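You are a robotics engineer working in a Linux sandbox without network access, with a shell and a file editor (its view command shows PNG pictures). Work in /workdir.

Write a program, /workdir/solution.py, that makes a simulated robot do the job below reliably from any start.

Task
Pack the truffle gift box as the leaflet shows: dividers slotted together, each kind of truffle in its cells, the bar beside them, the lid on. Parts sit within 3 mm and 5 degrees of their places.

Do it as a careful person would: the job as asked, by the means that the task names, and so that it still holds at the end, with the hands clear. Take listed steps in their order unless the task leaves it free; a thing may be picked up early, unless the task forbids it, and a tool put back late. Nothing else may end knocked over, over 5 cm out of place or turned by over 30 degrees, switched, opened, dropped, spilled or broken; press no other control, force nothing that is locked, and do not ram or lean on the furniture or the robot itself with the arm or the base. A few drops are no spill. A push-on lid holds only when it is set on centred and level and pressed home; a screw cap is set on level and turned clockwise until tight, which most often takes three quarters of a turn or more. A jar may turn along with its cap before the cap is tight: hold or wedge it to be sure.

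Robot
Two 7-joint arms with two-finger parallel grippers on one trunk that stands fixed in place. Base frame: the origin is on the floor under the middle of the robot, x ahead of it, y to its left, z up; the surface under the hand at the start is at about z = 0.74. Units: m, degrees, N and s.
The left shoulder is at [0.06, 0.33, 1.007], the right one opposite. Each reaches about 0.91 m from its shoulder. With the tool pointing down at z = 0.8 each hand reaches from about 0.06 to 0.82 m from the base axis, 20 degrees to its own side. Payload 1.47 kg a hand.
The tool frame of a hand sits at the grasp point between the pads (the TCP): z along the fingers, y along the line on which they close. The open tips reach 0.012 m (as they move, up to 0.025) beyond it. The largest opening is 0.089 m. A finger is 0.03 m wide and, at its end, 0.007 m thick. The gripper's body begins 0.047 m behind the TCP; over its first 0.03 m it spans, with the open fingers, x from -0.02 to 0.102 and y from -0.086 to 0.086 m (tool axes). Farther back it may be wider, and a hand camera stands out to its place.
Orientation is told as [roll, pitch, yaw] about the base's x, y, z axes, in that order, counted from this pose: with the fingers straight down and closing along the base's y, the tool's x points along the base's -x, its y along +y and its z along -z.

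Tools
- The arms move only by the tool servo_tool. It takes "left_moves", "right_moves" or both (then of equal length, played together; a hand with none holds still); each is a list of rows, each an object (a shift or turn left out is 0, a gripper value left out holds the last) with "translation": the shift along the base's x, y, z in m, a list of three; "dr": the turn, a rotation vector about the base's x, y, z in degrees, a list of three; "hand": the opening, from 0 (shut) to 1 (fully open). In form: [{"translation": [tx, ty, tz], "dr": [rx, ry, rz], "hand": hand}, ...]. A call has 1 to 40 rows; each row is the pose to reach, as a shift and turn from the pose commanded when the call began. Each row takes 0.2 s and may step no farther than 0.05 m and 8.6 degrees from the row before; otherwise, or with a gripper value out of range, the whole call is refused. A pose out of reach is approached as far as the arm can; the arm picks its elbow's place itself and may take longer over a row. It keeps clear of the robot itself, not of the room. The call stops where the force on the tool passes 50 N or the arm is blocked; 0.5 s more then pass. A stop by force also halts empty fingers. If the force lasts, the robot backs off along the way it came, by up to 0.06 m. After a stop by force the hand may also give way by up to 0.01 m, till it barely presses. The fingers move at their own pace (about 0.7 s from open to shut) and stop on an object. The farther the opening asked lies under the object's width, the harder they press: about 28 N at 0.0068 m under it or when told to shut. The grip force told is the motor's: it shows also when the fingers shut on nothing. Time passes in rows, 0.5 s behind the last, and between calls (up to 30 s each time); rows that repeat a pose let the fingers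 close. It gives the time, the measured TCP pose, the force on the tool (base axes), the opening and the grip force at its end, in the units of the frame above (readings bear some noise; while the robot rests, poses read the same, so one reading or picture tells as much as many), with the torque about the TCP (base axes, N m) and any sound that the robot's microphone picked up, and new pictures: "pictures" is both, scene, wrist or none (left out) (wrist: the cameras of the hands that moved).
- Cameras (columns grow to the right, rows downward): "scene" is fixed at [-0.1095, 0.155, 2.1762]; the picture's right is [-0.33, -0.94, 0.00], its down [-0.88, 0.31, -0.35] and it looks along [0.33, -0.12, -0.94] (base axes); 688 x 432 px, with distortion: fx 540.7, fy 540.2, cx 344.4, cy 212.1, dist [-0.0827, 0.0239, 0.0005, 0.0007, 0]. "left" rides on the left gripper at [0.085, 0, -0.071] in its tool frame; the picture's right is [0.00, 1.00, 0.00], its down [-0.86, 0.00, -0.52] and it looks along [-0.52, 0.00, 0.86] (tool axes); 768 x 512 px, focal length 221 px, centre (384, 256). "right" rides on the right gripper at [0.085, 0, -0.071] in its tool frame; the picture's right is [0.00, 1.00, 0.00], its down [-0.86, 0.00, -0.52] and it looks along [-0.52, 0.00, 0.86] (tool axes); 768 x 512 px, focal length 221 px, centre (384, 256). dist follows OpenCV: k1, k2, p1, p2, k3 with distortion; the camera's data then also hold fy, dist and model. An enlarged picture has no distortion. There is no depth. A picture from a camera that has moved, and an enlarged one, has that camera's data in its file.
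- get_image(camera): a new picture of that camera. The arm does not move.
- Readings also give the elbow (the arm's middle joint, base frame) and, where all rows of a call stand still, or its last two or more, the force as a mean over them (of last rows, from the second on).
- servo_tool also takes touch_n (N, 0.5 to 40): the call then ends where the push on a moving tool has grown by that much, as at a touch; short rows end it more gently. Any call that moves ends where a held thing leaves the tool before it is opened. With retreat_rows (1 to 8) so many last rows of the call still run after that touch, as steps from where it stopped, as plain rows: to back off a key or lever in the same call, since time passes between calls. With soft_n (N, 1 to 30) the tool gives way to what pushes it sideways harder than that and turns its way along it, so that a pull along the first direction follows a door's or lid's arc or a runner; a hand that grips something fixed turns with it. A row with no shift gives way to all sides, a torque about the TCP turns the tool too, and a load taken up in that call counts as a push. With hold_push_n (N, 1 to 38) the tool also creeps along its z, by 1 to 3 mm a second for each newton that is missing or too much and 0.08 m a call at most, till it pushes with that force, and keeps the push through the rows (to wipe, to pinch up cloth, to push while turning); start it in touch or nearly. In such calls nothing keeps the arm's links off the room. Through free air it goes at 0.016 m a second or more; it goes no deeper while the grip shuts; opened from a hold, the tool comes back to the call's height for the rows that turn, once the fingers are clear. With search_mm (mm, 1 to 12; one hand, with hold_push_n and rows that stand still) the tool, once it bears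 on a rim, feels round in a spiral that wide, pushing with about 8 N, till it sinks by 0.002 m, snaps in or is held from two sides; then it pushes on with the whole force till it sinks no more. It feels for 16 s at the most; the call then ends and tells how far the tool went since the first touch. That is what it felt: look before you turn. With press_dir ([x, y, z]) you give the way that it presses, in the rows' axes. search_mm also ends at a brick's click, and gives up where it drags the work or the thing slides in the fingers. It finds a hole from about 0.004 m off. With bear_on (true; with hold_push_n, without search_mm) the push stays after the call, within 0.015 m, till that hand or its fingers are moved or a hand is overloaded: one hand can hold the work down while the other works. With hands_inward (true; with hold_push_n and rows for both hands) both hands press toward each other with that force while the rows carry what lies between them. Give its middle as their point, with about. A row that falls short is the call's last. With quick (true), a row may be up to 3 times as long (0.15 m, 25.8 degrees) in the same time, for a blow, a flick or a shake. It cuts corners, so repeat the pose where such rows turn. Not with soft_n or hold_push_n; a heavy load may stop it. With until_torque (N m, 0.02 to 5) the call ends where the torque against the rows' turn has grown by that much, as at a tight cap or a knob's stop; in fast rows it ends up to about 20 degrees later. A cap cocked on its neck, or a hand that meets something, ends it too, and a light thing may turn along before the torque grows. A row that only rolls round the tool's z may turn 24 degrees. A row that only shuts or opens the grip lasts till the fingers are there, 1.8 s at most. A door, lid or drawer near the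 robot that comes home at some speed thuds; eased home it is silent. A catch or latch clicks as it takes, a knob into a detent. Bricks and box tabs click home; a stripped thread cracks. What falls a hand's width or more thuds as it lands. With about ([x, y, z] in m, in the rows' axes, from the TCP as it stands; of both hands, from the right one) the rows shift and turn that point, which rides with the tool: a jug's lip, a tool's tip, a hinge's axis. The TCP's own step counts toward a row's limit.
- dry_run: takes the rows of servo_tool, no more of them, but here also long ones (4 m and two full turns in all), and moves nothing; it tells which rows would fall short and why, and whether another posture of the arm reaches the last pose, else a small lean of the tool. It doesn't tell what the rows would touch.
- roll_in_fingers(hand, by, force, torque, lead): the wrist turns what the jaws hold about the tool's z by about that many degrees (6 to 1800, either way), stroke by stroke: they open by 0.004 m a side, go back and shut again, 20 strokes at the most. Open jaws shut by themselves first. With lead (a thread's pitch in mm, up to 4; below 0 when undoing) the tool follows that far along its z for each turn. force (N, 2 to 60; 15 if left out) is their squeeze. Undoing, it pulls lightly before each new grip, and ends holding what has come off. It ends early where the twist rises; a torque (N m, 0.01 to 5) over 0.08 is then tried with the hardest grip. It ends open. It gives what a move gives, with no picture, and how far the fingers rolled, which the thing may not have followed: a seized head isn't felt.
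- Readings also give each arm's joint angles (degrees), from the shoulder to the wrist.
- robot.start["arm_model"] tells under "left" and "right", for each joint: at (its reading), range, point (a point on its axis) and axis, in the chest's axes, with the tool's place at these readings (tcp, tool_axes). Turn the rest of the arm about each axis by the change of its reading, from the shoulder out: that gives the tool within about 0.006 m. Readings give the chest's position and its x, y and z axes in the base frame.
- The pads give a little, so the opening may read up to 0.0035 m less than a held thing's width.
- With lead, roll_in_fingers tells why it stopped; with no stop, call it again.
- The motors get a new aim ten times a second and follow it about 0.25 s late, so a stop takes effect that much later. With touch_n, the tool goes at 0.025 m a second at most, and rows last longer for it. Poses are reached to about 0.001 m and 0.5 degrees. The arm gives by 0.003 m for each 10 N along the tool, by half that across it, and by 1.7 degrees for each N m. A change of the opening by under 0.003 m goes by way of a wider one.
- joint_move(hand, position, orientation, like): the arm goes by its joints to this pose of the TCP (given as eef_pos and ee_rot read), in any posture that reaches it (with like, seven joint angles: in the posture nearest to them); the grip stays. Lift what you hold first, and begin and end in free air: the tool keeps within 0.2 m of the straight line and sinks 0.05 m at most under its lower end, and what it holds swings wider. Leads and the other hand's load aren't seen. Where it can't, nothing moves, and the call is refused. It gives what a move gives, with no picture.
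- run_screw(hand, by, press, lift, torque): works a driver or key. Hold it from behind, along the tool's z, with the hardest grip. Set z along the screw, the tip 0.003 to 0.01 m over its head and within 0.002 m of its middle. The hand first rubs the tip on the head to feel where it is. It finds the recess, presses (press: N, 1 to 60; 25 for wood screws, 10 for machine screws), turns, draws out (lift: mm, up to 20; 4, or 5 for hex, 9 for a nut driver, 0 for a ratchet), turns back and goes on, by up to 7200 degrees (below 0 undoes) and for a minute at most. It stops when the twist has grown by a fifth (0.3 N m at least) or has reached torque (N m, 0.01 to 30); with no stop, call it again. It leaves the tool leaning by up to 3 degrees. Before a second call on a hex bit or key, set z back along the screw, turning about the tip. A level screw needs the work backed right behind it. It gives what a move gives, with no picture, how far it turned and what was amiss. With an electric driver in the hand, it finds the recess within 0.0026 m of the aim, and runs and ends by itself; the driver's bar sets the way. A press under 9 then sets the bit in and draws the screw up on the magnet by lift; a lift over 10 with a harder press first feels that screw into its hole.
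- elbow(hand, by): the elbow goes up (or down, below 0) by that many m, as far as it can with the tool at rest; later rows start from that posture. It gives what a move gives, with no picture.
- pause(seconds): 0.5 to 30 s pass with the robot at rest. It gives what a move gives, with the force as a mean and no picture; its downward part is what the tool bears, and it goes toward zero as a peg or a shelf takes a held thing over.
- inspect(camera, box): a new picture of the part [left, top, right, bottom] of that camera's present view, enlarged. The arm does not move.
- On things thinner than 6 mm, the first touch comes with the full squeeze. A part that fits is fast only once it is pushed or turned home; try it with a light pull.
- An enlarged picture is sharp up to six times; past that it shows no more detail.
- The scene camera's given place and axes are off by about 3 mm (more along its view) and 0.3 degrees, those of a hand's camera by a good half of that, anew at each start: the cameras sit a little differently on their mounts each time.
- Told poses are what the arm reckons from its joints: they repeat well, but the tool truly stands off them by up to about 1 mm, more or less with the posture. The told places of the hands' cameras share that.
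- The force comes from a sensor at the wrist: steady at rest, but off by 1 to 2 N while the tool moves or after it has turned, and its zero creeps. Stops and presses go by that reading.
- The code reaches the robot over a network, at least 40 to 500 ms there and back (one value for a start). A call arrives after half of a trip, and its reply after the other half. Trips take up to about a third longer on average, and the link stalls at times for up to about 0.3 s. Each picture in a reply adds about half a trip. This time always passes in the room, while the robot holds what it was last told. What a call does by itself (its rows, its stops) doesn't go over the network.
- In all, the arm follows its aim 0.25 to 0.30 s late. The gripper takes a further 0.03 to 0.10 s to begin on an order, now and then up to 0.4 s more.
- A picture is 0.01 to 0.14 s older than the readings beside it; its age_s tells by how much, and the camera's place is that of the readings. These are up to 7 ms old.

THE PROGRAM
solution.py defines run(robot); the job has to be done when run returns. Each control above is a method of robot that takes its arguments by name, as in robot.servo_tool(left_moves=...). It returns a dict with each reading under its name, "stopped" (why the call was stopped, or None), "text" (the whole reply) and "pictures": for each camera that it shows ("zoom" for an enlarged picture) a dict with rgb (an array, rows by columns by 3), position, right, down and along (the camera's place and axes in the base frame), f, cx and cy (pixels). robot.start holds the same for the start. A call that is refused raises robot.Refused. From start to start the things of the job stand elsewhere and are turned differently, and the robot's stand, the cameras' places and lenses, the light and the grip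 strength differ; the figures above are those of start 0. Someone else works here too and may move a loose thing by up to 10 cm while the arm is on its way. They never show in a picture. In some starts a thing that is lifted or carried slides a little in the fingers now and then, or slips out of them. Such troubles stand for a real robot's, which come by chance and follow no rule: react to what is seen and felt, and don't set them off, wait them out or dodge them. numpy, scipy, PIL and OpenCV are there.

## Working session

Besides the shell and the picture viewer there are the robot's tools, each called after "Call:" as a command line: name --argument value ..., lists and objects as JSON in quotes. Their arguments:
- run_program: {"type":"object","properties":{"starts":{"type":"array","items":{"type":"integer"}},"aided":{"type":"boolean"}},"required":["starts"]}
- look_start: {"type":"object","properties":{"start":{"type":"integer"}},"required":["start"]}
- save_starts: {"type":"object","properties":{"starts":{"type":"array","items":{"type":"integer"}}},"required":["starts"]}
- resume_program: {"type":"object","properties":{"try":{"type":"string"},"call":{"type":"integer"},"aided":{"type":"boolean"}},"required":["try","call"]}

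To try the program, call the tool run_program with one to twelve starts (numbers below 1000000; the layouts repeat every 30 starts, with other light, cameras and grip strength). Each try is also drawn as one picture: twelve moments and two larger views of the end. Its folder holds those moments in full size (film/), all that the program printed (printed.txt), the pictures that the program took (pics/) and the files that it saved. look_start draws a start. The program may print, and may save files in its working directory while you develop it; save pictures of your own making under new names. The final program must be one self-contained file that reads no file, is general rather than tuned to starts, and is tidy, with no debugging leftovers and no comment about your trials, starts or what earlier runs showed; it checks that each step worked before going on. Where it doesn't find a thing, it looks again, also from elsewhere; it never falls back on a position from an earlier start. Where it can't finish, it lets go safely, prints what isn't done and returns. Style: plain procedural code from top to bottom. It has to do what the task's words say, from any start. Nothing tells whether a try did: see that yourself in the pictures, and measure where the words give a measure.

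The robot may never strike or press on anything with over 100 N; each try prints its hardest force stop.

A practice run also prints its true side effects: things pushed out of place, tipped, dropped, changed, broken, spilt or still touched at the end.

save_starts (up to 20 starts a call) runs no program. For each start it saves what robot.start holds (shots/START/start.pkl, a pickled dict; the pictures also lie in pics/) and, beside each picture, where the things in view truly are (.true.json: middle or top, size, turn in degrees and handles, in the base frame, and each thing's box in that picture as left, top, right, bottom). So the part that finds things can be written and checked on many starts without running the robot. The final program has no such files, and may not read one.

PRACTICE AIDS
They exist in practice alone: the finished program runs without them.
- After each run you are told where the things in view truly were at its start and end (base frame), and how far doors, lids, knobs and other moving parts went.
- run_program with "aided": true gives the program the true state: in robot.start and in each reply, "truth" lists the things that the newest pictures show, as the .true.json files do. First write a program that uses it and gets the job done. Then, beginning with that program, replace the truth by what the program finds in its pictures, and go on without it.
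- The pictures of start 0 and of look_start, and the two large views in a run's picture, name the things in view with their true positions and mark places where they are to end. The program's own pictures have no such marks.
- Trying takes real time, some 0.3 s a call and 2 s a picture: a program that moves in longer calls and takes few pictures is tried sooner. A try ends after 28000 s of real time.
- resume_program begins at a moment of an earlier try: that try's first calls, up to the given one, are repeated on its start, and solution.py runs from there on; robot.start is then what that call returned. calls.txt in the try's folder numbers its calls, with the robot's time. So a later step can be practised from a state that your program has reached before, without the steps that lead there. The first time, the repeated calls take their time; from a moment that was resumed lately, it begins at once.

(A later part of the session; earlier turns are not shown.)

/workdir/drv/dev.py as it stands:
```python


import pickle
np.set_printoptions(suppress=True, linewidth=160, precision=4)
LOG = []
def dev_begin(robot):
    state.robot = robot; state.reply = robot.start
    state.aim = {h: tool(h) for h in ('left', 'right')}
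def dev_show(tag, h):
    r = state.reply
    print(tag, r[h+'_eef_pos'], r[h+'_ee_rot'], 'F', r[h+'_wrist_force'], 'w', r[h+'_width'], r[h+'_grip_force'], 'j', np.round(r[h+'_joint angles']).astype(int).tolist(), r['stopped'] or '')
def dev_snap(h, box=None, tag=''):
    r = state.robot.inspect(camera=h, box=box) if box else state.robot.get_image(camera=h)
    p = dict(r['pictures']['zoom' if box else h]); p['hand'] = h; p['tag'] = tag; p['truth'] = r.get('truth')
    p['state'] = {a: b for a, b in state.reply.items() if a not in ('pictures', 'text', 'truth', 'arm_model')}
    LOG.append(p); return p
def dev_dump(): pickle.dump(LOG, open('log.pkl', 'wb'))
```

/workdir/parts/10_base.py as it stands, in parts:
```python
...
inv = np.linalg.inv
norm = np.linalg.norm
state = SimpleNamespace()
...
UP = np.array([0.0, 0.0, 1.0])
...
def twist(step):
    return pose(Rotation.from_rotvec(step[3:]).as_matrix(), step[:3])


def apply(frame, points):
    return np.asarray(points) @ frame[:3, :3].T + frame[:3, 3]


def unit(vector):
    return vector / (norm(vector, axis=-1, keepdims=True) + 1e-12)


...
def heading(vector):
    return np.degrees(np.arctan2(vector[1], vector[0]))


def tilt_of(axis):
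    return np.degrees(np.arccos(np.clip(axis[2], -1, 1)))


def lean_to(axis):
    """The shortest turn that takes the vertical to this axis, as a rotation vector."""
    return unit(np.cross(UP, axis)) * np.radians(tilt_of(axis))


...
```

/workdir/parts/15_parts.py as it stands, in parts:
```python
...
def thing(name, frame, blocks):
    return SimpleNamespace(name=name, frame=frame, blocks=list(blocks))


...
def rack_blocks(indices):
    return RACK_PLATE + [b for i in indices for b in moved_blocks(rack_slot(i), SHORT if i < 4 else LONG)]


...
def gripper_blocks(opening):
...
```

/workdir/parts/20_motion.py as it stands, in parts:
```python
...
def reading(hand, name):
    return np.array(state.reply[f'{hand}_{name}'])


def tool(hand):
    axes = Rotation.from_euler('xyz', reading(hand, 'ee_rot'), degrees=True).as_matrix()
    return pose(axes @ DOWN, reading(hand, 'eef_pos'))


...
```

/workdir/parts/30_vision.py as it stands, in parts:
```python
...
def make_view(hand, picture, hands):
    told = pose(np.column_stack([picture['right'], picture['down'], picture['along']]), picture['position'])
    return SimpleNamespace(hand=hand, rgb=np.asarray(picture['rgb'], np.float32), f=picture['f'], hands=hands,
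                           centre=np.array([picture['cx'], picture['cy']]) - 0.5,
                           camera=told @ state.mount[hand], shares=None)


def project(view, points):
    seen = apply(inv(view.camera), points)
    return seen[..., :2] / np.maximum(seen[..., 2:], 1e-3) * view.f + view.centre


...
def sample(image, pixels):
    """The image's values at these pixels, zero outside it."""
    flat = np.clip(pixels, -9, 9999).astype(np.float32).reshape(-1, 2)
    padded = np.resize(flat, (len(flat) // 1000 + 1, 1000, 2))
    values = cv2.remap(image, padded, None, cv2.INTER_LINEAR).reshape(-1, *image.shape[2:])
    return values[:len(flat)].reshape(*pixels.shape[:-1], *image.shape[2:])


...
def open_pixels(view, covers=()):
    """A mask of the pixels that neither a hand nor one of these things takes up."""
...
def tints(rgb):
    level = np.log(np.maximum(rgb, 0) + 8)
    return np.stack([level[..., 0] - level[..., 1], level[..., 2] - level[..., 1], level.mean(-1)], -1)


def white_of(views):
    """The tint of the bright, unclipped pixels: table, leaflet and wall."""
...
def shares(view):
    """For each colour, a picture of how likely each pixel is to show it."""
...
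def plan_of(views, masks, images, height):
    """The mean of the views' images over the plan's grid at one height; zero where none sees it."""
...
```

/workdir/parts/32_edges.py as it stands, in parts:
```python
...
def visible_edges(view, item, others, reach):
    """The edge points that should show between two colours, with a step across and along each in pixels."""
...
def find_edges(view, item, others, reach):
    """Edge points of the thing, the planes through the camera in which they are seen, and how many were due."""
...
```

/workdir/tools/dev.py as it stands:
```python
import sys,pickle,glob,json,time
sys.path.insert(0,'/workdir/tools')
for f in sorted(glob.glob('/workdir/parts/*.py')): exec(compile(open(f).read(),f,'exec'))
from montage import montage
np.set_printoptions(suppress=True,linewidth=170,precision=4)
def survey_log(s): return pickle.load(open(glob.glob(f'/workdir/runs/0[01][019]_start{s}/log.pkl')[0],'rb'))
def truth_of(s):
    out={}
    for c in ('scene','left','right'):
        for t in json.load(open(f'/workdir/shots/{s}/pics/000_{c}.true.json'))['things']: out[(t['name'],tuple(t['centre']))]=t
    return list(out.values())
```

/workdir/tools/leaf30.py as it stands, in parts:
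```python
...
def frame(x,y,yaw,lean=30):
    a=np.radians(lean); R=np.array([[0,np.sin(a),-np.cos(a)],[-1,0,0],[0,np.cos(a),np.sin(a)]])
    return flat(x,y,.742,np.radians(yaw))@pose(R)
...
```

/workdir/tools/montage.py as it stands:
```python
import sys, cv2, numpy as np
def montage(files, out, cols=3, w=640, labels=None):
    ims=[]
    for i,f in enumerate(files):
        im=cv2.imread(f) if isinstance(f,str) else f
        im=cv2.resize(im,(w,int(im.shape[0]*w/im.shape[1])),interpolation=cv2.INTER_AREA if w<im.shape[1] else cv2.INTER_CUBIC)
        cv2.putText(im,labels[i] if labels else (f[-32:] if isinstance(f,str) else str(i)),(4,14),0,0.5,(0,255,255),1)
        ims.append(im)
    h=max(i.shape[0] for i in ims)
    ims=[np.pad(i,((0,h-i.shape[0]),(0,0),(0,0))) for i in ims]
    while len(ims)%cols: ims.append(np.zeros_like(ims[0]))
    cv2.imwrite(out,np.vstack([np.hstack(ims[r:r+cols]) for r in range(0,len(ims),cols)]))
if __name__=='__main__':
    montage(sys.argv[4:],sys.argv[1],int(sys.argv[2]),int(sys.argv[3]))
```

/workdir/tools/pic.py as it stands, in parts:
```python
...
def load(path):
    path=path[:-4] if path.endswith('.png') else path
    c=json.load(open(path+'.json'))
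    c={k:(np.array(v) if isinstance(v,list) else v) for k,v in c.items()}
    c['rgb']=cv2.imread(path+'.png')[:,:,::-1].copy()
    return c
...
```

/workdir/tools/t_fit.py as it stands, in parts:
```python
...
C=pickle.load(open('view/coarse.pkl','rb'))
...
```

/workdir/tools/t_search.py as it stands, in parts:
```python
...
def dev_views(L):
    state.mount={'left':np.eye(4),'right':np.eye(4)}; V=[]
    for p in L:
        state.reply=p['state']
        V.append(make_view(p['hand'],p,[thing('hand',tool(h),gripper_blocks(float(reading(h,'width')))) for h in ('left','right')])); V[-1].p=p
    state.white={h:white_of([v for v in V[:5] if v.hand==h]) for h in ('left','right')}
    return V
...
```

```bash
cd /workdir && cat > parts/34_truffles.py <<'E'


# ---------------------------------------------------------------- truffles in pictures

def truffle_skin():
    """Points on a truffle, their normals scaled by the area they stand for, and whether they are paper."""
    count = 320
    angle = np.arange(count) * np.pi * (3 - 5 ** 0.5)
    level = (np.arange(count) + 0.5) / count
    outward = np.column_stack([np.cos(angle), np.sin(angle), 0 * angle])
    height = CUP_RIM[1] + level * (BALL - CUP_RIM[1])
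    ball = outward * np.sqrt(BALL ** 2 - height ** 2)[:, None] + height[:, None] * UP
    radius, height = (np.array(CUP_FOOT) + level[:, None] * np.subtract(CUP_RIM, CUP_FOOT)).T
    side = outward * radius[:, None] + height[:, None] * UP
    foot = outward * CUP_FOOT[0] * np.sqrt(level)[:, None] + CUP_FOOT[1] * UP
    rim = outward * (BALL + level * (CUP_RIM[0] - BALL))[:, None] + CUP_RIM[1] * UP
    points = np.vstack([ball, side[::2], foot[::5], rim[::8]])
    normals = np.vstack([ball / BALL * 6.1, unit(outward - 0.27 * UP)[::2] * 8.2,
                         [-8.3 * UP] * len(foot[::5]), [3.0 * UP] * len(rim[::8])])
    return points, normals, np.arange(len(points)) >= count


SKIN, SKIN_NORMALS, PAPER = truffle_skin()


def truffle_spots(views, kind, covers):
    """Places on the table that look like a truffle of this kind, the best first, with their scores."""
    masks = [open_pixels(view, covers) for view in views]
    own, paper = (plan_of(views, masks, [shares(view)[colour] for view in views], 0.022) for colour in (kind, CUP))
    radius = np.hypot(*np.mgrid[-12:13, -12:13]) * PLAN_STEP

    def mean_over(plan, inner, outer):
        kernel = (radius >= inner) & (radius < outer)
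        return cv2.filter2D(plan, -1, kernel / kernel.sum(), borderType=cv2.BORDER_CONSTANT)

    score = (mean_over(own, 0, 0.012) + 0.5 * mean_over(paper, 0, 0.021)
             - mean_over(own, 0.023, 0.033) - 0.5 * mean_over(paper, 0.023, 0.033))
    spots = []
    while score.max() > 0.15 and len(spots) < 6:
        place = PLAN[np.unravel_index(score.argmax(), score.shape)]
        spots.append((score.max(), np.append(place, TABLE + 0.02)))
        score[norm(PLAN - place, axis=2) < 0.03] = 0
    return spots


def fit_truffle(views, kind, guess, spread, covers=()):
    """The truffle's pose that best explains the colours near the guess, and a score up to 1."""
    votes = []
    for view in views:
        own, paper = shares(view)[kind], shares(view)[CUP]
        vote = np.dstack([2 * own + paper - 1, 2 * paper + own - 1]) * open_pixels(view, covers)[..., None]
        blur = max(1, 0.0005 * view.f / norm(guess - view.camera[:3, 3]))
        votes.append(cv2.GaussianBlur(np.float32(vote), (0, 0), blur))
    chance = np.random.default_rng(0)
    mean, scatter = np.append(guess, UP * 0.3), np.diag([spread, spread, 0.004, 1, 1, 1]) ** 2
    for count in [900] + [200] * 13:
        trials = chance.multivariate_normal(mean, scatter, count)
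        axes = unit(trials[:, 3:])
        turns = Rotation.from_rotvec(unit(np.cross(UP, axes)) * np.arccos(axes[:, 2:])).as_matrix()
        points = SKIN @ turns.transpose(0, 2, 1) + trials[:, None, :3]
        normals = SKIN_NORMALS @ turns.transpose(0, 2, 1)
        scores = 0
        for view, vote in zip(views, votes):
            area = np.maximum(0, (unit(view.camera[:3, 3] - points) * normals).sum(2))
            found = sample(vote, project(view, points))
            scores = scores + (area * np.where(PAPER, found[..., 1], found[..., 0])).sum(1) / 900 / len(views)
        elite = np.hstack([trials[:, :3], axes])[np.argsort(-scores)[:30]]
        scatter = 0.25 * scatter * (count < 900) + 0.75 * np.cov(elite.T) + 0.5 * np.diag(np.diag(np.cov(elite.T))) * (count == 900)
        mean = elite.mean(0)
    return scores.max(), twist(np.append(mean[:3], lean_to(unit(mean[3:]))))
E
cat > tools/t_truf.py <<'E'
exec(open('tools/t_fit.py').read().split("if __name__")[0])
def scene(s):
    L=survey_log(s); c=C[s]
    box=thing('box',c['box'],BOX); lid=thing('lid',c['lid'],LID); rack=thing('rack',c['rack'],rack_blocks(range(6))); bar=thing('bar',c['bar'],BAR)
    state.things=[thing('leaflet',c['leaf'],LEAFLET),box,lid,rack,bar]
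    return L,dev_views(L)
if __name__=='__main__':
  for s in (map(int,sys.argv[1:]) if sys.argv[1:] else range(30)):
    t0=time.time(); L,V=scene(s); T=truth_of(s); txt='%2d'%s
    for k,n in KINDS.items():
        tr=np.array([t['centre'] for t in T if n in t['name']]); txt+=' |'
        for q,p in truffle_spots(V[:5],k,state.things):
            txt+=' %.2f'%q
            if len(tr):
                e=norm(tr[:,:2]-p[:2],axis=1).min()*1000
                txt+='(%.0f)'%e if e<25 else '(x %.2f %.2f)'%tuple(p[:2])
    print(txt,'t%.1f'%(time.time()-t0),flush=True)
E
python3 tools/t_truf.py
```

```text
Traceback (most recent call last):
  File "/workdir/tools/t_truf.py", line 1, in <module>
    exec(open('tools/t_fit.py').read().split("if __name__")[0])
    ~~~~^^^^^^^^^^^^^^^^^^^^^^^^^^^^^^^^^^^^^^^^^^^^^^^^^^^^^^^
  File "<string>", line 1
    exec(open('tools/t_search.py').read().split("
                                                ^
SyntaxError: unterminated string literal (detected at line 1)
```

```bash
cd /workdir && cat >> tools/dev.py <<'E'
def dev_views(L):
    state.mount={'left':np.eye(4),'right':np.eye(4)}; V=[]
    for p in L:
        state.reply=p['state']
        V.append(make_view(p['hand'],p,[thing('hand',tool(h),gripper_blocks(float(reading(h,'width')))) for h in ('left','right')])); V[-1].p=p
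    state.white={h:white_of([v for v in V[:5] if v.hand==h]) for h in ('left','right')}
    return V
def desc(f): return '%.3f %.3f %4.0f'%(f[0,3],f[1,3],heading(f[:3,0]))
COARSE=pickle.load(open('/workdir/view/coarse.pkl','rb'))
def draw(view,item,reach=0.001,im=None):
    if im is None: im=np.ascontiguousarray(np.clip(view.rgb,0,255).astype(np.uint8)[:,:,::-1])
    others=[t for t in state.things if t is not item]
    P,px,*_=visible_edges(view,item,others,reach)
    Q,N,_=find_edges(view,item,others,reach)
    for u in px: cv2.circle(im,tuple(np.round(u*16).astype(int)),16,(0,0,255),-1,cv2.LINE_AA,4)
    if len(Q):
        e=(apply(inv(view.camera)@item.frame,Q)*N).sum(1)
        for u,r in zip(project(view,apply(item.frame,Q)),e): cv2.circle(im,tuple(np.round(u*16).astype(int)),18,(0,255,0) if abs(r)<0.0005 else (255,255,0),-1,cv2.LINE_AA,4)
    return im
def draw_truffle(view,frame):
    im=np.ascontiguousarray(np.clip(view.rgb,0,255).astype(np.uint8)[:,:,::-1])
    P=apply(frame,SKIN); front=((view.camera[:3,3]-P)*(SKIN_NORMALS@frame[:3,:3].T)).sum(1)>0
    for u,p in zip(project(view,P[front]),PAPER[front]): cv2.circle(im,tuple(np.round(u).astype(int)),2,(0,255,255) if p else (255,0,0),-1)
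    return im
def scene(s):
    L=survey_log(s); c=COARSE[s]
    box=thing('box',c['box'],BOX); lid=thing('lid',c['lid'],LID); rack=thing('rack',c['rack'],rack_blocks(range(6))); bar=thing('bar',c['bar'],BAR)
    state.things=[thing('leaflet',c['leaf'],LEAFLET),box,lid,rack,bar]
    return L,dev_views(L)
E
sed -i "1s/.*/exec(open('tools\/dev.py').read())/; /^def scene/,/return L,dev_views/d" tools/t_truf.py; python3 tools/t_truf.py
```

```text
 0 | 1.04(1) 1.04(3) 1.03(4) 0.18(x 0.64 -0.22) | 0.87(5) 0.84(4) 0.81(6) 0.51(x 0.23 0.06) 0.48(x 0.18 -0.47) 0.48(x 0.67 -0.64) | 1.03(5) 1.00(3) 1.00(1) 0.21(x 0.32 0.61) 0.16(x 0.64 -0.22) 0.15(x 0.32 0.58) | 1.02 1.02 1.02 0.16 t3.2
 1 | 1.06(3) 1.05(2) 1.04(5) | 0.75(8) 0.73(7) 0.72(8) 0.52(x 0.18 -0.46) 0.52(x 0.66 -0.64) 0.48(x 0.24 -0.15) | 1.00(5) 1.00(5) 1.00(3) | 1.02 1.00 1.00 t3.1
 2 | 1.07(1) 1.05(2) 1.03(2) 0.16(x 0.62 -0.54) | 0.81(6) 0.79(5) 0.77(7) 0.63(x 0.35 0.50) 0.56(x 0.22 0.06) 0.53(x 0.18 -0.46) | 1.00(3) 1.00(4) 0.99(7) 0.16(x 0.56 -0.13) 0.16(x 0.62 -0.54) | 1.02 1.01 1.01 0.16 0.16 t3.2
 3 | 1.04(2) 1.04(2) 1.04(3) 0.17(x 0.24 -0.09) 0.16(x 0.24 0.12) | 0.82(3) 0.82(3) 0.81(5) 0.64(x 0.25 0.55) 0.54(x 0.18 -0.46) 0.48(x 0.64 -0.48) | 1.01(7) 1.00(3) 1.00(4) 0.21(x 0.32 0.62) 0.17(x 0.24 -0.09) 0.16(x 0.24 0.12) | 1.02 1.02 1.02 0.17 0.16 t3.2
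 4 | 1.04(2) 1.04(4) 1.04(3) 0.25(x 0.24 -0.10) 0.20(x 0.24 -0.13) 0.20(x 0.24 -0.24) | 0.81(4) 0.81(4) 0.81(3) 0.53(x 0.20 -0.31) 0.52(x 0.22 -0.02) 0.49(x 0.18 -0.46) | 1.03(4) 1.00(5) 1.00(5) 0.25(x 0.24 -0.10) 0.20(x 0.24 -0.13) 0.20(x 0.24 -0.24) | 1.05 1.02 1.01 0.25 0.20 0.20 t3.1
 5 | 1.07(4) 1.05(1) 1.03(1) 0.15(x 0.58 -0.63) | 0.81(4) 0.69(6) 0.66(5) 0.53(x 0.18 -0.46) 0.44(x 0.20 -0.32) 0.44(x 0.62 -0.64) | 1.01(3) 1.00(1) 1.00(2) 0.18(x 0.32 0.61) 0.15(x 0.58 -0.63) | 1.03 1.02 1.02 0.15 t3.1
 6 | 1.04(1) 1.04(2) 1.03(2) 0.21(x 0.29 -0.06) 0.17(x 0.19 -0.41) | 0.82(6) 0.80(8) 0.73(6) 0.48(x 0.67 -0.64) 0.46(x 0.18 -0.46) 0.45(x 0.63 -0.64) | 1.00(6) 0.99(6) 0.99(7) 0.21(x 0.29 -0.06) 0.17(x 0.19 -0.41) 0.15(x 0.37 0.61) | 1.04 1.02 0.97 0.21 0.17 t3.1
 7 | 1.07(5) 1.05(2) 1.03(3) | 0.74(7) 0.73(9) 0.71(10) 0.48(x 0.73 -0.49) 0.48(x 0.67 -0.63) 0.47(x 0.19 -0.47) | 1.00(3) 1.00(4) 1.00(4) | 1.03 1.02 1.00 t3.1
 8 | 1.06(1) 1.05(0) 1.05(3) 0.21(x 0.29 -0.06) 0.21(x 0.78 -0.05) 0.17(x 0.43 -0.64) | 0.84(4) 0.83(4) 0.79(4) 0.68(x 0.31 0.63) 0.49(x 0.22 -0.02) 0.47(x 0.22 0.06) | 1.00(2) 1.00(4) 1.00(1) 0.21(x 0.29 -0.06) 0.21(x 0.78 -0.05) 0.17(x 0.43 -0.64) | 1.01 0.99 0.97 0.21 0.21 0.17 t3.1
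 9 | 1.08(2) 1.06(1) 1.05(1) 0.17(x 0.33 -0.13) 0.17(x 0.62 -0.55) 0.16(x 0.24 -0.09) | 0.78(6) 0.78(5) 0.74(6) 0.58(x 0.36 0.51) 0.52(x 0.18 -0.46) 0.51(x 0.66 -0.64) | 1.00(2) 1.00(2) 1.00(2) 0.17(x 0.33 -0.13) 0.17(x 0.62 -0.55) 0.16(x 0.24 -0.09) | 1.02 1.01 0.99 0.17 0.17 0.16 t3.1
10 | 1.04(2) 1.04(3) 1.03(4) 0.33(x 0.55 -0.35) | 0.84(5) 0.84(6) 0.82(5) 0.66(x 0.26 0.08) 0.59(x 0.23 0.06) 0.54(x 0.71 -0.64) | 1.00(3) 1.00(6) 0.36(6) 0.17(x 0.32 0.61) 0.16(x 0.32 0.66) 0.15(x 0.32 0.57) | 1.05 1.03 1.03 0.32 t3.2
11 | 1.06(6) 1.05(2) 0.98(13) 0.18(x 0.30 -0.19) 0.16(x 0.19 -0.41) | 0.88(4) 0.87(6) 0.87(2) 0.66(x 0.26 0.59) 0.66(x 0.25 0.07) 0.65(x 0.26 -0.01) | 1.03(1) 1.00(6) 1.00(6) 0.17(x 0.41 0.02) 0.16(x 0.19 -0.41) | 1.04 1.04 1.03 0.17 0.16 t3.3
12 | 1.05(2) 1.04(1) 1.03(4) 0.20(x 0.34 -0.07) 0.19(x 0.25 -0.22) 0.19(x 0.33 -0.11) | 0.82(1) 0.82(2) 0.81(4) 0.59(x 0.20 0.48) 0.57(x 0.23 -0.02) 0.50(x 0.72 -0.64) | 1.01(1) 0.98(3) 0.97(4) 0.20(x 0.34 -0.07) 0.19(x 0.25 -0.22) 0.19(x 0.33 -0.11) | 1.05 1.03 1.02 0.20 0.19 0.19 t3.3
13 | 1.04(4) 1.04(3) 1.02(4) 0.19(x 0.29 -0.20) 0.17(x 0.79 -0.10) 0.16(x 0.18 -0.41) | 0.85(2) 0.84(2) 0.83(4) 0.63(x 0.23 -0.02) 0.61(x 0.23 0.06) 0.61(x 0.29 -0.02) | 1.01(6) 1.00(3) 0.99(6) 0.19(x 0.29 -0.20) 0.17(x 0.79 -0.10) 0.16(x 0.18 -0.41) | 1.01 1.01 0.97 0.19 0.17 0.16 t3.2
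14 | 1.04(2) 1.04(4) 1.04(1) 0.27(x 0.25 -0.22) 0.23(x 0.24 -0.39) 0.20(x 0.24 -0.29) | 0.86(4) 0.84(4) 0.82(5) 0.67(x 0.26 0.08) 0.61(x 0.26 -0.02) 0.52(x 0.23 -0.02) | 1.01(4) 1.00(6) 0.92(5) 0.27(x 0.25 -0.22) 0.23(x 0.24 -0.39) 0.20(x 0.24 -0.25) | 1.04 1.03 1.02 0.27 0.23 0.20 t3.2
15 | 1.06(2) 1.04(3) 1.03(2) 0.19(x 0.25 -0.22) | 0.86(4) 0.85(6) 0.84(5) 0.69(x 0.26 0.08) 0.57(x 0.23 0.04) 0.47(x 0.20 -0.43) | 1.01(4) 1.01(5) 1.00(3) 0.19(x 0.25 -0.22) 0.18(x 0.32 0.66) 0.17(x 0.32 0.62) | 1.03 1.02 1.02 0.19 t3.2
16 | 1.04(1) 1.03(1) 1.03(2) 0.15(x 0.29 -0.19) | 0.84(4) 0.83(5) 0.72(2) 0.64(x 0.23 0.06) 0.57(x 0.29 0.09) 0.51(x 0.72 -0.64) | 1.01(3) 1.00(1) 1.00(3) 0.15(x 0.29 -0.19) | 1.06 1.02 1.01 0.15 t3.2
17 | 1.07(4) 1.07(4) 1.04(4) | 0.85(5) 0.84(6) 0.79(4) 0.65(x 0.26 0.08) 0.59(x 0.23 0.06) 0.50(x 0.71 -0.64) | 1.01(3) 1.01(1) 0.99(7) 0.20(x 0.32 0.65) 0.17(x 0.32 0.61) | 1.02 1.02 1.00 t3.1
18 | 1.07(2) 1.04(1) 0.97(1) 0.22(x 0.29 -0.20) 0.21(x 0.78 -0.10) 0.20(x 0.25 -0.22) | 0.84(5) 0.83(6) 0.82(5) 0.56(x 0.23 -0.02) 0.49(x 0.30 0.09) 0.48(x 0.29 -0.02) | 1.01(4) 1.01(4) 1.00(4) 0.22(x 0.29 -0.20) 0.21(x 0.78 -0.10) 0.20(x 0.25 -0.22) | 1.06 1.03 1.02 0.22 0.21 0.20 t3.1
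19 | 1.06(3) 1.04(4) 1.04(2) 0.17(x 0.18 -0.40) 0.16(x 0.83 -0.12) | 0.84(5) 0.82(4) 0.79(3) 0.67(x 0.20 0.49) 0.60(x 0.23 -0.02) 0.52(x 0.29 -0.02) | 1.00(2) 1.00(1) 1.00(4) 0.17(x 0.18 -0.40) | 1.02 1.01 1.01 0.17 t3.0
20 | 1.04(2) 1.03(1) 0.97(3) 0.17(x 0.19 -0.41) 0.16(x 0.34 -0.10) 0.16(x 0.64 -0.51) | 0.83(4) 0.83(5) 0.73(4) 0.66(x 0.23 -0.03) 0.62(x 0.29 -0.03) 0.62(x 0.35 0.55) | 1.00(1) 1.00(2) 1.00(4) 0.17(x 0.19 -0.41) 0.16(x 0.34 -0.11) 0.16(x 0.64 -0.51) | 1.02 1.02 0.98 0.17 0.16 0.16 t3.0
21 | 1.05(3) 1.05(2) 1.03(3) 0.20(x 0.66 -0.48) 0.19(x 0.39 0.39) | 0.83(3) 0.78(2) 0.72(6) 0.66(x 0.23 -0.02) 0.54(x 0.23 0.01) 0.53(x 0.20 0.48) | 1.01(1) 1.00(3) 1.00(3) 0.20(x 0.66 -0.48) 0.19(x 0.39 0.39) | 1.05 1.02 1.02 0.20 0.19 t3.0
22 | 1.05(3) 1.05(3) 0.59(7) 0.18(x 0.39 0.40) 0.17(x 0.19 -0.41) 0.16(x 0.44 -0.38) | 0.77(8) 0.77(7) 0.76(9) 0.66(x 0.19 0.48) 0.65(x 0.23 -0.02) 0.51(x 0.23 0.01) | 1.01(6) 1.00(3) 0.97(7) 0.26(x 0.68 -0.19) 0.18(x 0.39 0.40) 0.17(x 0.19 -0.41) | 1.03 1.02 1.02 0.26 0.18 0.17 t3.0
23 | 1.03(1) 1.03(4) 1.03(2) 0.23(x 0.25 -0.22) 0.21(x 0.73 -0.11) 0.18(x 0.18 -0.40) | 0.87(2) 0.84(2) 0.63(x 0.26 0.08) 0.61(x 0.25 0.58) 0.56(x 0.23 -0.02) 0.52(x 0.21 -0.32) | 1.01(2) 1.01(3) 1.00(2) 0.23(x 0.25 -0.22) 0.21(x 0.73 -0.11) 0.18(x 0.18 -0.40) | 1.03 1.02 0.94 0.23 0.21 0.18 t3.1
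24 | 1.04(2) 1.04(3) 1.02(1) 0.16(x 0.29 -0.20) 0.16(x 0.19 -0.41) | 0.82(6) 0.82(7) 0.79(3) 0.67(x 0.29 -0.02) 0.57(x 0.23 0.04) 0.56(x 0.29 0.08) | 1.00(4) 1.00(5) 1.00(4) 0.16(x 0.29 -0.20) 0.16(x 0.19 -0.41) | 1.03 1.03 1.03 0.16 0.16 t2.9
25 | 1.04(1) 1.04(4) 1.01(4) 0.17(x 0.18 -0.41) 0.16(x 0.30 -0.22) 0.16(x 0.60 -0.63) | 0.83(5) 0.80(4) 0.71(4) 0.64(x 0.25 0.08) 0.63(x 0.23 0.06) 0.48(x 0.21 -0.32) | 1.01(6) 1.00(3) 0.98(5) 0.17(x 0.18 -0.41) 0.16(x 0.60 -0.63) 0.16(x 0.25 -0.22) | 1.03 1.03 1.01 0.17 0.16 0.16 t3.0
26 | 1.04(4) 1.04(1) 1.04(2) 0.37(x 0.33 -0.23) 0.17(x 0.29 -0.19) 0.16(x 0.19 -0.41) | 0.84(6) 0.81(4) 0.75(5) 0.66(x 0.29 -0.02) 0.56(x 0.29 0.09) 0.56(x 0.23 0.04) | 1.01(3) 1.00(4) 0.30(8) 0.17(x 0.37 0.65) 0.16(x 0.29 -0.19) 0.16(x 0.19 -0.41) | 1.03 1.03 1.03 0.27 0.17 0.16 t3.1
27 | 1.05(2) 1.05(2) 1.03(2) 0.20(x 0.34 -0.07) 0.19(x 0.25 -0.22) 0.18(x 0.34 -0.12) | 0.82(3) 0.81(5) 0.81(4) 0.57(x 0.23 -0.03) 0.55(x 0.24 0.58) 0.49(x 0.27 0.09) | 1.01(4) 1.01(2) 1.00(1) 0.20(x 0.34 -0.07) 0.19(x 0.25 -0.22) 0.18(x 0.34 -0.12) | 1.02 1.02 1.02 0.20 0.19 0.18 t3.1
28 | 1.06(1) 1.04(3) 1.03(5) 0.18(x 0.29 -0.19) 0.16(x 0.52 -0.63) | 0.80(1) 0.77(2) 0.75(1) 0.65(x 0.29 -0.02) 0.62(x 0.23 0.04) 0.59(x 0.29 0.09) | 1.01(3) 1.01(3) 1.00(4) 0.18(x 0.29 -0.19) 0.16(x 0.52 -0.63) 0.15(x 0.37 0.65) | 1.05 1.03 1.02 0.18 0.16 t3.3
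29 | 1.05(4) 1.04(3) 1.03(4) 0.18(x 0.29 -0.20) 0.16(x 0.18 -0.41) | 0.78(4) 0.77(3) 0.66(5) 0.64(x 0.29 -0.02) 0.58(x 0.29 0.09) 0.54(x 0.23 0.05) | 1.01(5) 1.01(1) 1.00(2) 0.18(x 0.45 -0.08) 0.18(x 0.29 -0.20) 0.16(x 0.18 -0.41) | 1.02 1.02 1.02 0.18 0.18 0.16 t3.2
```

```bash
cd /workdir && python3 - <<'E'
s=open('parts/34_truffles.py').read()
s=s[:s.index('def truffle_spots')]+'''def truffle_spots(views, covers):
    """Places on the white table that look like a truffle, the best first."""
    masks = [open_pixels(view, covers) for view in views]
    sweet = plan_of(views, masks, [shares(view)[CUP:].sum(0) for view in views], 0.022)
    white = plan_of(views, masks, [tints(view.rgb)[..., 2] > state.white[view.hand][2] - 0.35 for view in views], 0)
    radius = np.hypot(*np.mgrid[-16:17, -16:17]) * PLAN_STEP

    def mean_over(plan, inner, outer):
        kernel = (radius >= inner) & (radius < outer)
        return cv2.filter2D(plan, -1, kernel / kernel.sum(), borderType=cv2.BORDER_CONSTANT)

    score = mean_over(sweet, 0, 0.015) - mean_over(sweet, 0.022, 0.03)
    score *= np.minimum(1, mean_over(white, 0.025, 0.048) / 0.25)
    spots = []
    while score.max() > 0.3 and len(spots) < 20:
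        place = PLAN[np.unravel_index(score.argmax(), score.shape)]
        spots.append((score.max(), np.append(place, TABLE + 0.02)))
        score[norm(PLAN - place, axis=2) < 0.03] = 0
    return spots


def skin_in_view(view, frames):
    """For each pose, where the skin's points lie in the picture and what share of the outline each covers."""
    turns = frames[:, :3, :3].transpose(0, 2, 1)
    points = SKIN @ turns + frames[:, None, :3, 3]
    area = (unit(view.camera[:3, 3] - points) * (SKIN_NORMALS @ turns)).sum(2)
    return project(view, points), np.maximum(0, area) / 900


def fit_truffle(views, guess, spread, covers=()):
    """The pose and kind of truffle that best explain the colours near the guess, and a score up to 1."""
    votes = []
    for view in views:
        ball, paper = shares(view)[COCOA:].sum(0), shares(view)[CUP]
        vote = np.dstack([2 * ball + paper - 1, 2 * paper + ball - 1]) * open_pixels(view, covers)[..., None]
        blur = max(1, 0.0005 * view.f / norm(guess - view.camera[:3, 3]))
        votes.append(cv2.GaussianBlur(np.float32(vote), (0, 0), blur))
    chance = np.random.default_rng(0)
    mean, scatter = np.append(guess, 0.3 * UP), np.diag([spread, spread, 0.004, 1, 1, 1]) ** 2
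    for count in [900] + [150] * 15:
        trials = chance.multivariate_normal(mean, scatter, count)
        trials[:, 3:] = unit(trials[:, 3:])
        frames = np.array([twist(np.append(trial[:3], lean_to(trial[3:]))) for trial in trials])
        scores = 0
        for view, vote in zip(views, votes):
            pixels, area = skin_in_view(view, frames)
            found = sample(vote, pixels)
            scores = scores + (area * np.where(PAPER, found[..., 1], found[..., 0])).sum(1) / len(views)
        elite = trials[np.argsort(-scores)[:25]]
        mean, scatter = elite.mean(0), 0.2 * scatter + np.cov(elite.T)
    frame = twist(np.append(mean[:3], lean_to(unit(mean[3:]))))
    seen = [(view, *skin_in_view(view, frame[None])) for view in views]
    kind = max(KINDS, key=lambda k: sum((sample(shares(view)[k], pixels) * area * ~PAPER).sum() for view, pixels, area in seen))
    return scores.max(), frame, kind
'''
open('parts/34_truffles.py','w').write(s)
E
cat > tools/t_truf.py <<'E'
exec(open('tools/dev.py').read())
for s in (map(int,sys.argv[1:]) if sys.argv[1:] else range(30)):
    t0=time.time(); L,V=scene(s); T=truth_of(s); txt='%2d'%s
    tr=np.array([t['centre'] for t in T if 'truffle' in t['name']])
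    for i,(q,p) in enumerate(truffle_spots(V[:5],state.things)):
        e=norm(tr[:,:2]-p[:2],axis=1).min()*1000
        if i>8: txt+=' %.2f'%q+('(%.0f)'%e if e<25 else '(x %.2f %.2f)'%tuple(p[:2]))+(' |' if i==11 else '')
    print(txt,'t%.1f'%(time.time()-t0),flush=True)
E
cat > tools/t_truf2.py <<'E'
exec(open('tools/dev.py').read())
ims=[];lab=[]
for s in (map(int,sys.argv[1:]) if sys.argv[1:] else range(10,30)):
    L,V=scene(s)
    for i in range(5,len(V),3):
        t0=time.time(); t=V[i].p['thing']
        q,f,k=fit_truffle(V[i:i+3],np.array(t['centre'])+[0.003,-0.003,0],0.005,state.things)
        print(s,t['name'][:5],KINDS[k][:5],'%.2f'%q,np.round((f[:3,3]-t['centre'])*1000,1),'tilt %.0f/%.0f'%(tilt_of(f[:3,2]),t['tilt']),'t%.1f'%(time.time()-t0),flush=True)
        if abs(tilt_of(f[:3,2])-t['tilt'])>6 or t['tilt']>30:
            for v in V[i:i+3]: ims.append(draw_truffle(v,f)); lab.append(str(s))
if ims: montage(ims[:36],'view/a.png',6,300,lab)
E
python3 tools/t_truf.py > /tmp/o1 & python3 tools/t_truf2.py 10 11 13 14 22 23 25 26 29; wait; cat /tmp/o1
```

```text
10 pista pista 0.80 [-0.2 -0.9 -1.5] tilt 149/149 t1.3
10 cocoa cocoa 0.73 [-0.3 -0.3  0.2] tilt 3/0 t1.2
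10 cocon cocon 0.41 [-0.3  0.2  0.2] tilt 9/0 t1.3
10 pista pista 0.74 [-0.6 -0.3 -0.5] tilt 5/0 t1.3
11 cocoa cocoa 0.72 [ 2.3 -1.5 -2.8] tilt 74/74 t1.3
11 pista pista 0.84 [ 1.4 -1.7 -2.3] tilt 72/74 t1.3
11 cocoa cocoa 0.73 [ 1.8 -2.3 -2.2] tilt 3/0 t1.2
11 cocon cocon 0.48 [ 1.7 -2.  -2.3] tilt 5/0 t1.2
13 pista pista 0.78 [0.9 1.7 0.6] tilt 16/19 t1.2
13 cocoa cocoa 0.72 [1.1 1.7 1.6] tilt 3/0 t1.2
13 cocon cocon 0.42 [1.1 1.8 1.9] tilt 2/0 t1.3
13 pista pista 0.74 [1.  1.7 1.1] tilt 4/0 t1.2
14 cocoa cocoa 0.80 [0.8 1.  0.3] tilt 76/74 t1.3
14 cocon cocon 0.48 [0.2 1.4 0.3] tilt 16/17 t1.3
14 cocoa cocoa 0.70 [1.1 1.6 1.2] tilt 4/0 t1.3
14 cocon cocon 0.40 [0.8 0.7 1.1] tilt 5/0 t1.3
22 cocoa cocoa 0.71 [1.9 1.1 4.4] tilt 14/17 t1.4
22 cocoa cocoa 0.64 [2.3 0.7 3.8] tilt 90/90 t1.4
22 pista pista 0.71 [1.9 0.7 3.9] tilt 16/18 t1.3
22 pista pista 0.82 [2.5 0.9 4.8] tilt 72/74 t1.3
23 cocon cocon 0.66 [-0.   1.4 -1. ] tilt 73/74 t1.2
23 cocoa cocoa 0.72 [-1.   1.2 -0.8] tilt 3/0 t1.3
23 cocon cocon 0.52 [-0.5  0.9 -0.5] tilt 3/0 t1.3
23 pista pista 0.73 [-0.8  0.9 -0.8] tilt 7/0 t1.3
25 cocon cocon 0.66 [-0.5 -0.6 -1.6] tilt 73/74 t1.3
25 cocon cocon 0.51 [ 0.9 -0.7 -0.9] tilt 17/17 t1.3
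25 cocoa cocoa 0.74 [ 0.2 -0.9 -1.2] tilt 1/0 t1.2
25 cocon cocon 0.39 [ 0.4 -1.  -1. ] tilt 3/0 t1.3
26 pista pista 0.78 [-0.1  1.8 -3.6] tilt 149/149 t1.3
26 cocoa cocoa 0.71 [ 0.4  2.5 -2.1] tilt 4/0 t1.3
26 cocon cocon 0.40 [ 0.2  2.3 -2.2] tilt 7/0 t1.3
26 pista pista 0.73 [ 0.7  2.1 -2.4] tilt 6/0 t1.2
29 cocoa cocoa 0.73 [0.6 3.1 3.4] tilt 75/74 t1.3
29 cocon cocon 0.30 [0.7 2.3 4.3] tilt 20/17 t1.2
29 cocoa cocoa 0.70 [0.4 3.1 4.1] tilt 2/0 t1.2
29 cocon cocon 0.34 [1.  3.1 4.2] tilt 1/0 t1.2
 0 0.82(2) 0.81(4) 0.74(3) | 0.49(x 0.24 -0.09) 0.46(x 0.62 -0.23) 0.43(x 0.63 -0.51) 0.41(x 0.24 -0.12) 0.37(x 0.25 0.37) 0.37(x 0.22 0.06) 0.33(x 0.29 0.41) 0.33(x 0.24 -0.15) t1.4
 1 0.72(5) 0.72(5) 0.71(3) | 0.45(x 0.18 -0.46) 0.39(x 0.34 0.54) 0.36(x 0.35 0.08) 0.35(x 0.35 -0.22) 0.34(x 0.22 0.05) 0.32(x 0.35 0.51) 0.32(x 0.31 0.54) 0.31(x 0.66 -0.43) t1.3
 2 0.78(3) 0.77(2) 0.77(1) | 0.54(x 0.35 0.50) 0.46(x 0.18 -0.46) 0.43(x 0.22 0.06) 0.42(x 0.22 0.03) 0.37(x 0.35 0.44) 0.37(x 0.67 -0.48) 0.31(x 0.35 0.47) 0.31(x 0.22 -0.50) t1.3
 3 0.80(3) 0.80(2) 0.79(3) | 0.59(x 0.25 0.55) 0.55(x 0.24 -0.09) 0.46(x 0.18 -0.46) 0.43(x 0.24 -0.15) 0.42(x 0.64 -0.48) 0.38(x 0.23 -0.24) 0.38(x 0.24 -0.12) 0.37(x 0.26 0.37) t1.3
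 4 0.79(4) 0.79(3) 0.76(3) | 0.62(x 0.24 -0.09) 0.49(x 0.24 -0.13) 0.49(x 0.22 -0.01) 0.44(x 0.24 -0.24) 0.44(x 0.24 -0.18) 0.41(x 0.67 -0.21) 0.38(x 0.73 -0.21) 0.37(x 0.22 0.06) t1.3
 5 0.78(4) 0.67(3) 0.64(5) | 0.50(x 0.24 -0.09) 0.44(x 0.18 -0.46) 0.40(x 0.24 -0.13) 0.39(x 0.63 -0.51) 0.37(x 0.24 -0.16) 0.36(x 0.24 -0.24) 0.36(x 0.21 -0.02) 0.35(x 0.24 0.29) t1.3
 6 0.68(4) 0.60(x 0.41 -0.45) 0.57(x 0.59 -0.45) | 0.47(x 0.29 0.08) 0.44(x 0.29 -0.06) 0.41(x 0.65 -0.48) 0.39(x 0.18 -0.46) 0.38(x 0.30 -0.19) 0.35(x 0.46 0.28) 0.35(x 0.91 0.44) 0.34(x 0.30 0.42) t1.3
 7 0.73(4) 0.72(7) 0.72(8) | 0.41(x 0.19 -0.47) 0.38(x 0.24 0.54) 0.36(x 0.40 0.39) 0.35(x 0.40 0.52) 0.35(x 0.88 -0.17) 0.33(x 0.22 0.03) 0.33(x 0.40 0.23) 0.32(x 0.68 -0.43) t1.3
 8 0.80(1) 0.76(x 0.42 -0.30) 0.74(5) | 0.55(x 0.30 0.62) 0.54(x 0.78 -0.05) 0.49(x 0.29 -0.06) 0.42(x 0.22 -0.01) 0.42(x 0.29 0.08) 0.41(x 0.27 0.62) 0.39(x 0.29 -0.20) 0.39(x 0.30 0.41) t1.3
 9 0.76(x 0.38 -0.41) 0.75(3) 0.73(4) | 0.49(x 0.35 0.50) 0.35(x 0.67 -0.48) 0.35(x 0.35 0.43) 0.34(x 0.24 0.30) 0.32(x 0.23 -0.02) t1.3
10 0.81(1) 0.80(3) 0.79(2) | 0.54(x 0.25 -0.22) 0.53(x 0.26 0.07) 0.48(x 0.23 0.06) 0.47(x 0.70 -0.64) 0.40(x 0.65 -0.49) 0.40(x 0.23 0.03) 0.37(x 0.26 0.39) 0.36(x 0.92 0.43) t1.3
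11 0.83(x 0.47 -0.27) 0.79(x 0.33 -0.27) 0.71(17) | 0.57(x 0.25 0.59) 0.55(x 0.26 0.07) 0.53(x 0.24 -0.02) 0.50(x 0.25 -0.22) 0.49(x 0.23 0.06) 0.49(x 0.26 0.63) 0.39(x 0.26 0.44) 0.34(x 0.26 0.39) t1.3
12 0.80(3) 0.80(1) 0.79(2) | 0.47(x 0.20 0.48) 0.41(x 0.34 0.09) 0.40(x 0.34 -0.06) 0.39(x 0.24 0.36) 0.37(x 0.36 0.50) 0.36(x 0.34 -0.10) 0.35(x 0.34 -0.13) 0.35(x 0.83 -0.21) t1.3
13 0.78(2) 0.76(x 0.44 -0.34) 0.60(x 0.59 -0.36) | 0.55(x 0.29 -0.19) 0.51(x 0.29 -0.01) 0.49(x 0.23 -0.02) 0.46(x 0.23 0.06) 0.45(x 0.26 -0.02) 0.43(x 0.25 0.59) 0.41(x 0.69 -0.12) 0.41(x 0.30 0.60) t1.3
14 0.81(2) 0.80(1) 0.76(5) | 0.67(x 0.25 -0.22) 0.56(x 0.26 0.08) 0.51(x 0.26 -0.02) 0.40(x 0.24 -0.25) 0.39(x 0.23 0.04) 0.36(x 0.65 -0.18) 0.35(x 0.24 0.38) 0.35(x 0.23 -0.02) t1.3
15 0.81(x 0.61 -0.36) 0.81(3) 0.81(2) | 0.57(x 0.25 -0.22) 0.55(x 0.25 0.08) 0.46(x 0.23 0.04) 0.40(x 0.26 0.55) 0.39(x 0.26 0.45) 0.34(x 0.34 -0.43) 0.33(x 0.24 -0.25) 0.33(x 0.26 0.40) t1.3
16 0.80(3) 0.69(x 0.48 -0.44) 0.66(1) | 0.52(x 0.23 0.06) 0.50(x 0.30 -0.20) 0.50(x 0.29 0.08) 0.39(x 0.26 0.09) 0.37(x 0.30 0.43) 0.37(x 0.29 -0.36) 0.36(x 0.30 -0.02) 0.36(x 0.90 0.48) t1.4
17 0.69(x 0.28 -0.37) 0.64(x 0.37 -0.45) 0.62(x 0.48 -0.45) | 0.54(x 0.25 -0.22) 0.50(x 0.26 0.07) 0.45(x 0.23 0.05) 0.37(x 0.23 0.36) 0.37(x 0.23 0.02) 0.36(x 0.26 0.43) 0.36(x 0.23 0.12) 0.36(x 0.25 -0.48) t1.4
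18 0.80(2) 0.79(4) 0.76(6) | 0.57(x 0.30 -0.19) 0.48(x 0.23 -0.02) 0.44(x 0.29 0.09) 0.44(x 0.30 0.60) 0.38(x 0.26 0.09) 0.38(x 0.93 0.41) 0.37(x 0.25 0.60) 0.37(x 0.23 0.42) t1.4
19 0.82(1) 0.77(3) 0.76(x 0.63 -0.34) | 0.57(x 0.20 0.49) 0.52(x 0.23 -0.02) 0.45(x 0.25 0.59) 0.44(x 0.27 -0.02) 0.43(x 0.26 0.09) 0.37(x 0.23 0.43) 0.36(x 0.40 0.40) 0.36(x 0.23 0.05) t1.3
20 0.68(x 0.48 -0.40) 0.66(4) 0.66(x 0.62 -0.32) | 0.55(x 0.23 -0.02) 0.55(x 0.35 0.55) 0.46(x 0.35 0.08) 0.44(x 0.26 0.09) 0.43(x 0.29 -0.02) 0.41(x 0.23 0.04) 0.36(x 0.23 0.38) 0.36(x 0.31 0.55) t1.4
21 0.79(1) 0.76(1) 0.69(4) | 0.55(x 0.23 -0.02) 0.45(x 0.40 0.50) 0.42(x 0.23 0.01) 0.42(x 0.40 0.40) 0.42(x 0.20 0.48) 0.40(x 0.26 0.09) 0.39(x 0.23 0.06) 0.37(x 0.23 0.37) t1.4
22 0.76(3) 0.75(6) 0.75(4) | 0.55(x 0.23 -0.02) 0.51(x 0.20 0.49) 0.44(x 0.40 0.50) 0.42(x 0.40 0.40) 0.40(x 0.23 0.01) 0.39(x 0.27 0.09) 0.39(x 0.40 0.25) 0.39(x 0.23 0.37) t1.4
23 0.80(4) 0.62(x 0.25 -0.21) 0.59(x 0.25 0.59) | 0.59(x 0.39 -0.35) 0.50(x 0.26 -0.02) 0.49(15) 0.47(x 0.26 0.08) 0.41(x 0.26 0.42) 0.38(x 0.24 -0.24) 0.36(x 0.26 0.39) 0.34(x 0.23 -0.02) t1.4
24 0.79(4) 0.77(3) 0.71(x 0.41 -0.40) | 0.52(x 0.30 -0.19) 0.52(x 0.30 -0.02) 0.47(x 0.29 0.08) 0.44(x 0.23 0.04) 0.41(x 0.26 0.09) 0.41(x 0.30 0.55) 0.40(x 0.23 -0.02) 0.35(x 0.24 0.30) t1.4
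25 0.78(4) 0.77(2) 0.76(5) | 0.53(x 0.23 0.06) 0.51(x 0.25 0.07) 0.49(x 0.25 -0.22) 0.36(x 0.23 0.37) 0.36(x 0.25 0.43) 0.35(x 0.20 -0.44) 0.34(x 0.25 0.39) 0.33(x 0.22 0.03) t1.3
26 0.70(x 0.41 -0.40) 0.67(8) 0.64(x 0.48 -0.40) | 0.54(x 0.29 -0.02) 0.48(x 0.29 0.08) 0.48(x 0.29 -0.20) 0.43(x 0.23 0.04) 0.41(x 0.23 -0.02) 0.40(x 0.26 0.09) 0.37(x 0.67 -0.45) 0.35(x 0.23 0.40) t1.4
27 0.80(2) 0.80(4) 0.79(1) | 0.49(x 0.24 0.58) 0.48(x 0.23 -0.02) 0.44(x 0.34 0.09) 0.43(x 0.35 0.60) 0.41(x 0.34 -0.05) 0.38(x 0.35 0.56) 0.37(x 0.34 -0.13) 0.37(x 0.34 -0.10) t1.4
28 0.74(1) 0.73(1) 0.73(3) | 0.55(x 0.29 -0.19) 0.53(x 0.23 0.04) 0.53(x 0.29 0.08) 0.49(x 0.29 -0.02) 0.44(x 0.26 0.09) 0.35(x 0.30 0.55) 0.35(x 0.23 0.40) 0.35(x 0.66 -0.44) t1.4
29 0.74(1) 0.72(x 0.48 -0.40) 0.61(5) | 0.52(x 0.29 0.08) 0.51(x 0.29 -0.02) 0.46(x 0.29 -0.19) 0.39(x 0.30 0.15) 0.38(x 0.23 0.04) 0.37(x 0.30 0.55) 0.37(x 0.22 -0.02) 0.35(x 0.29 -0.35) t1.4
```

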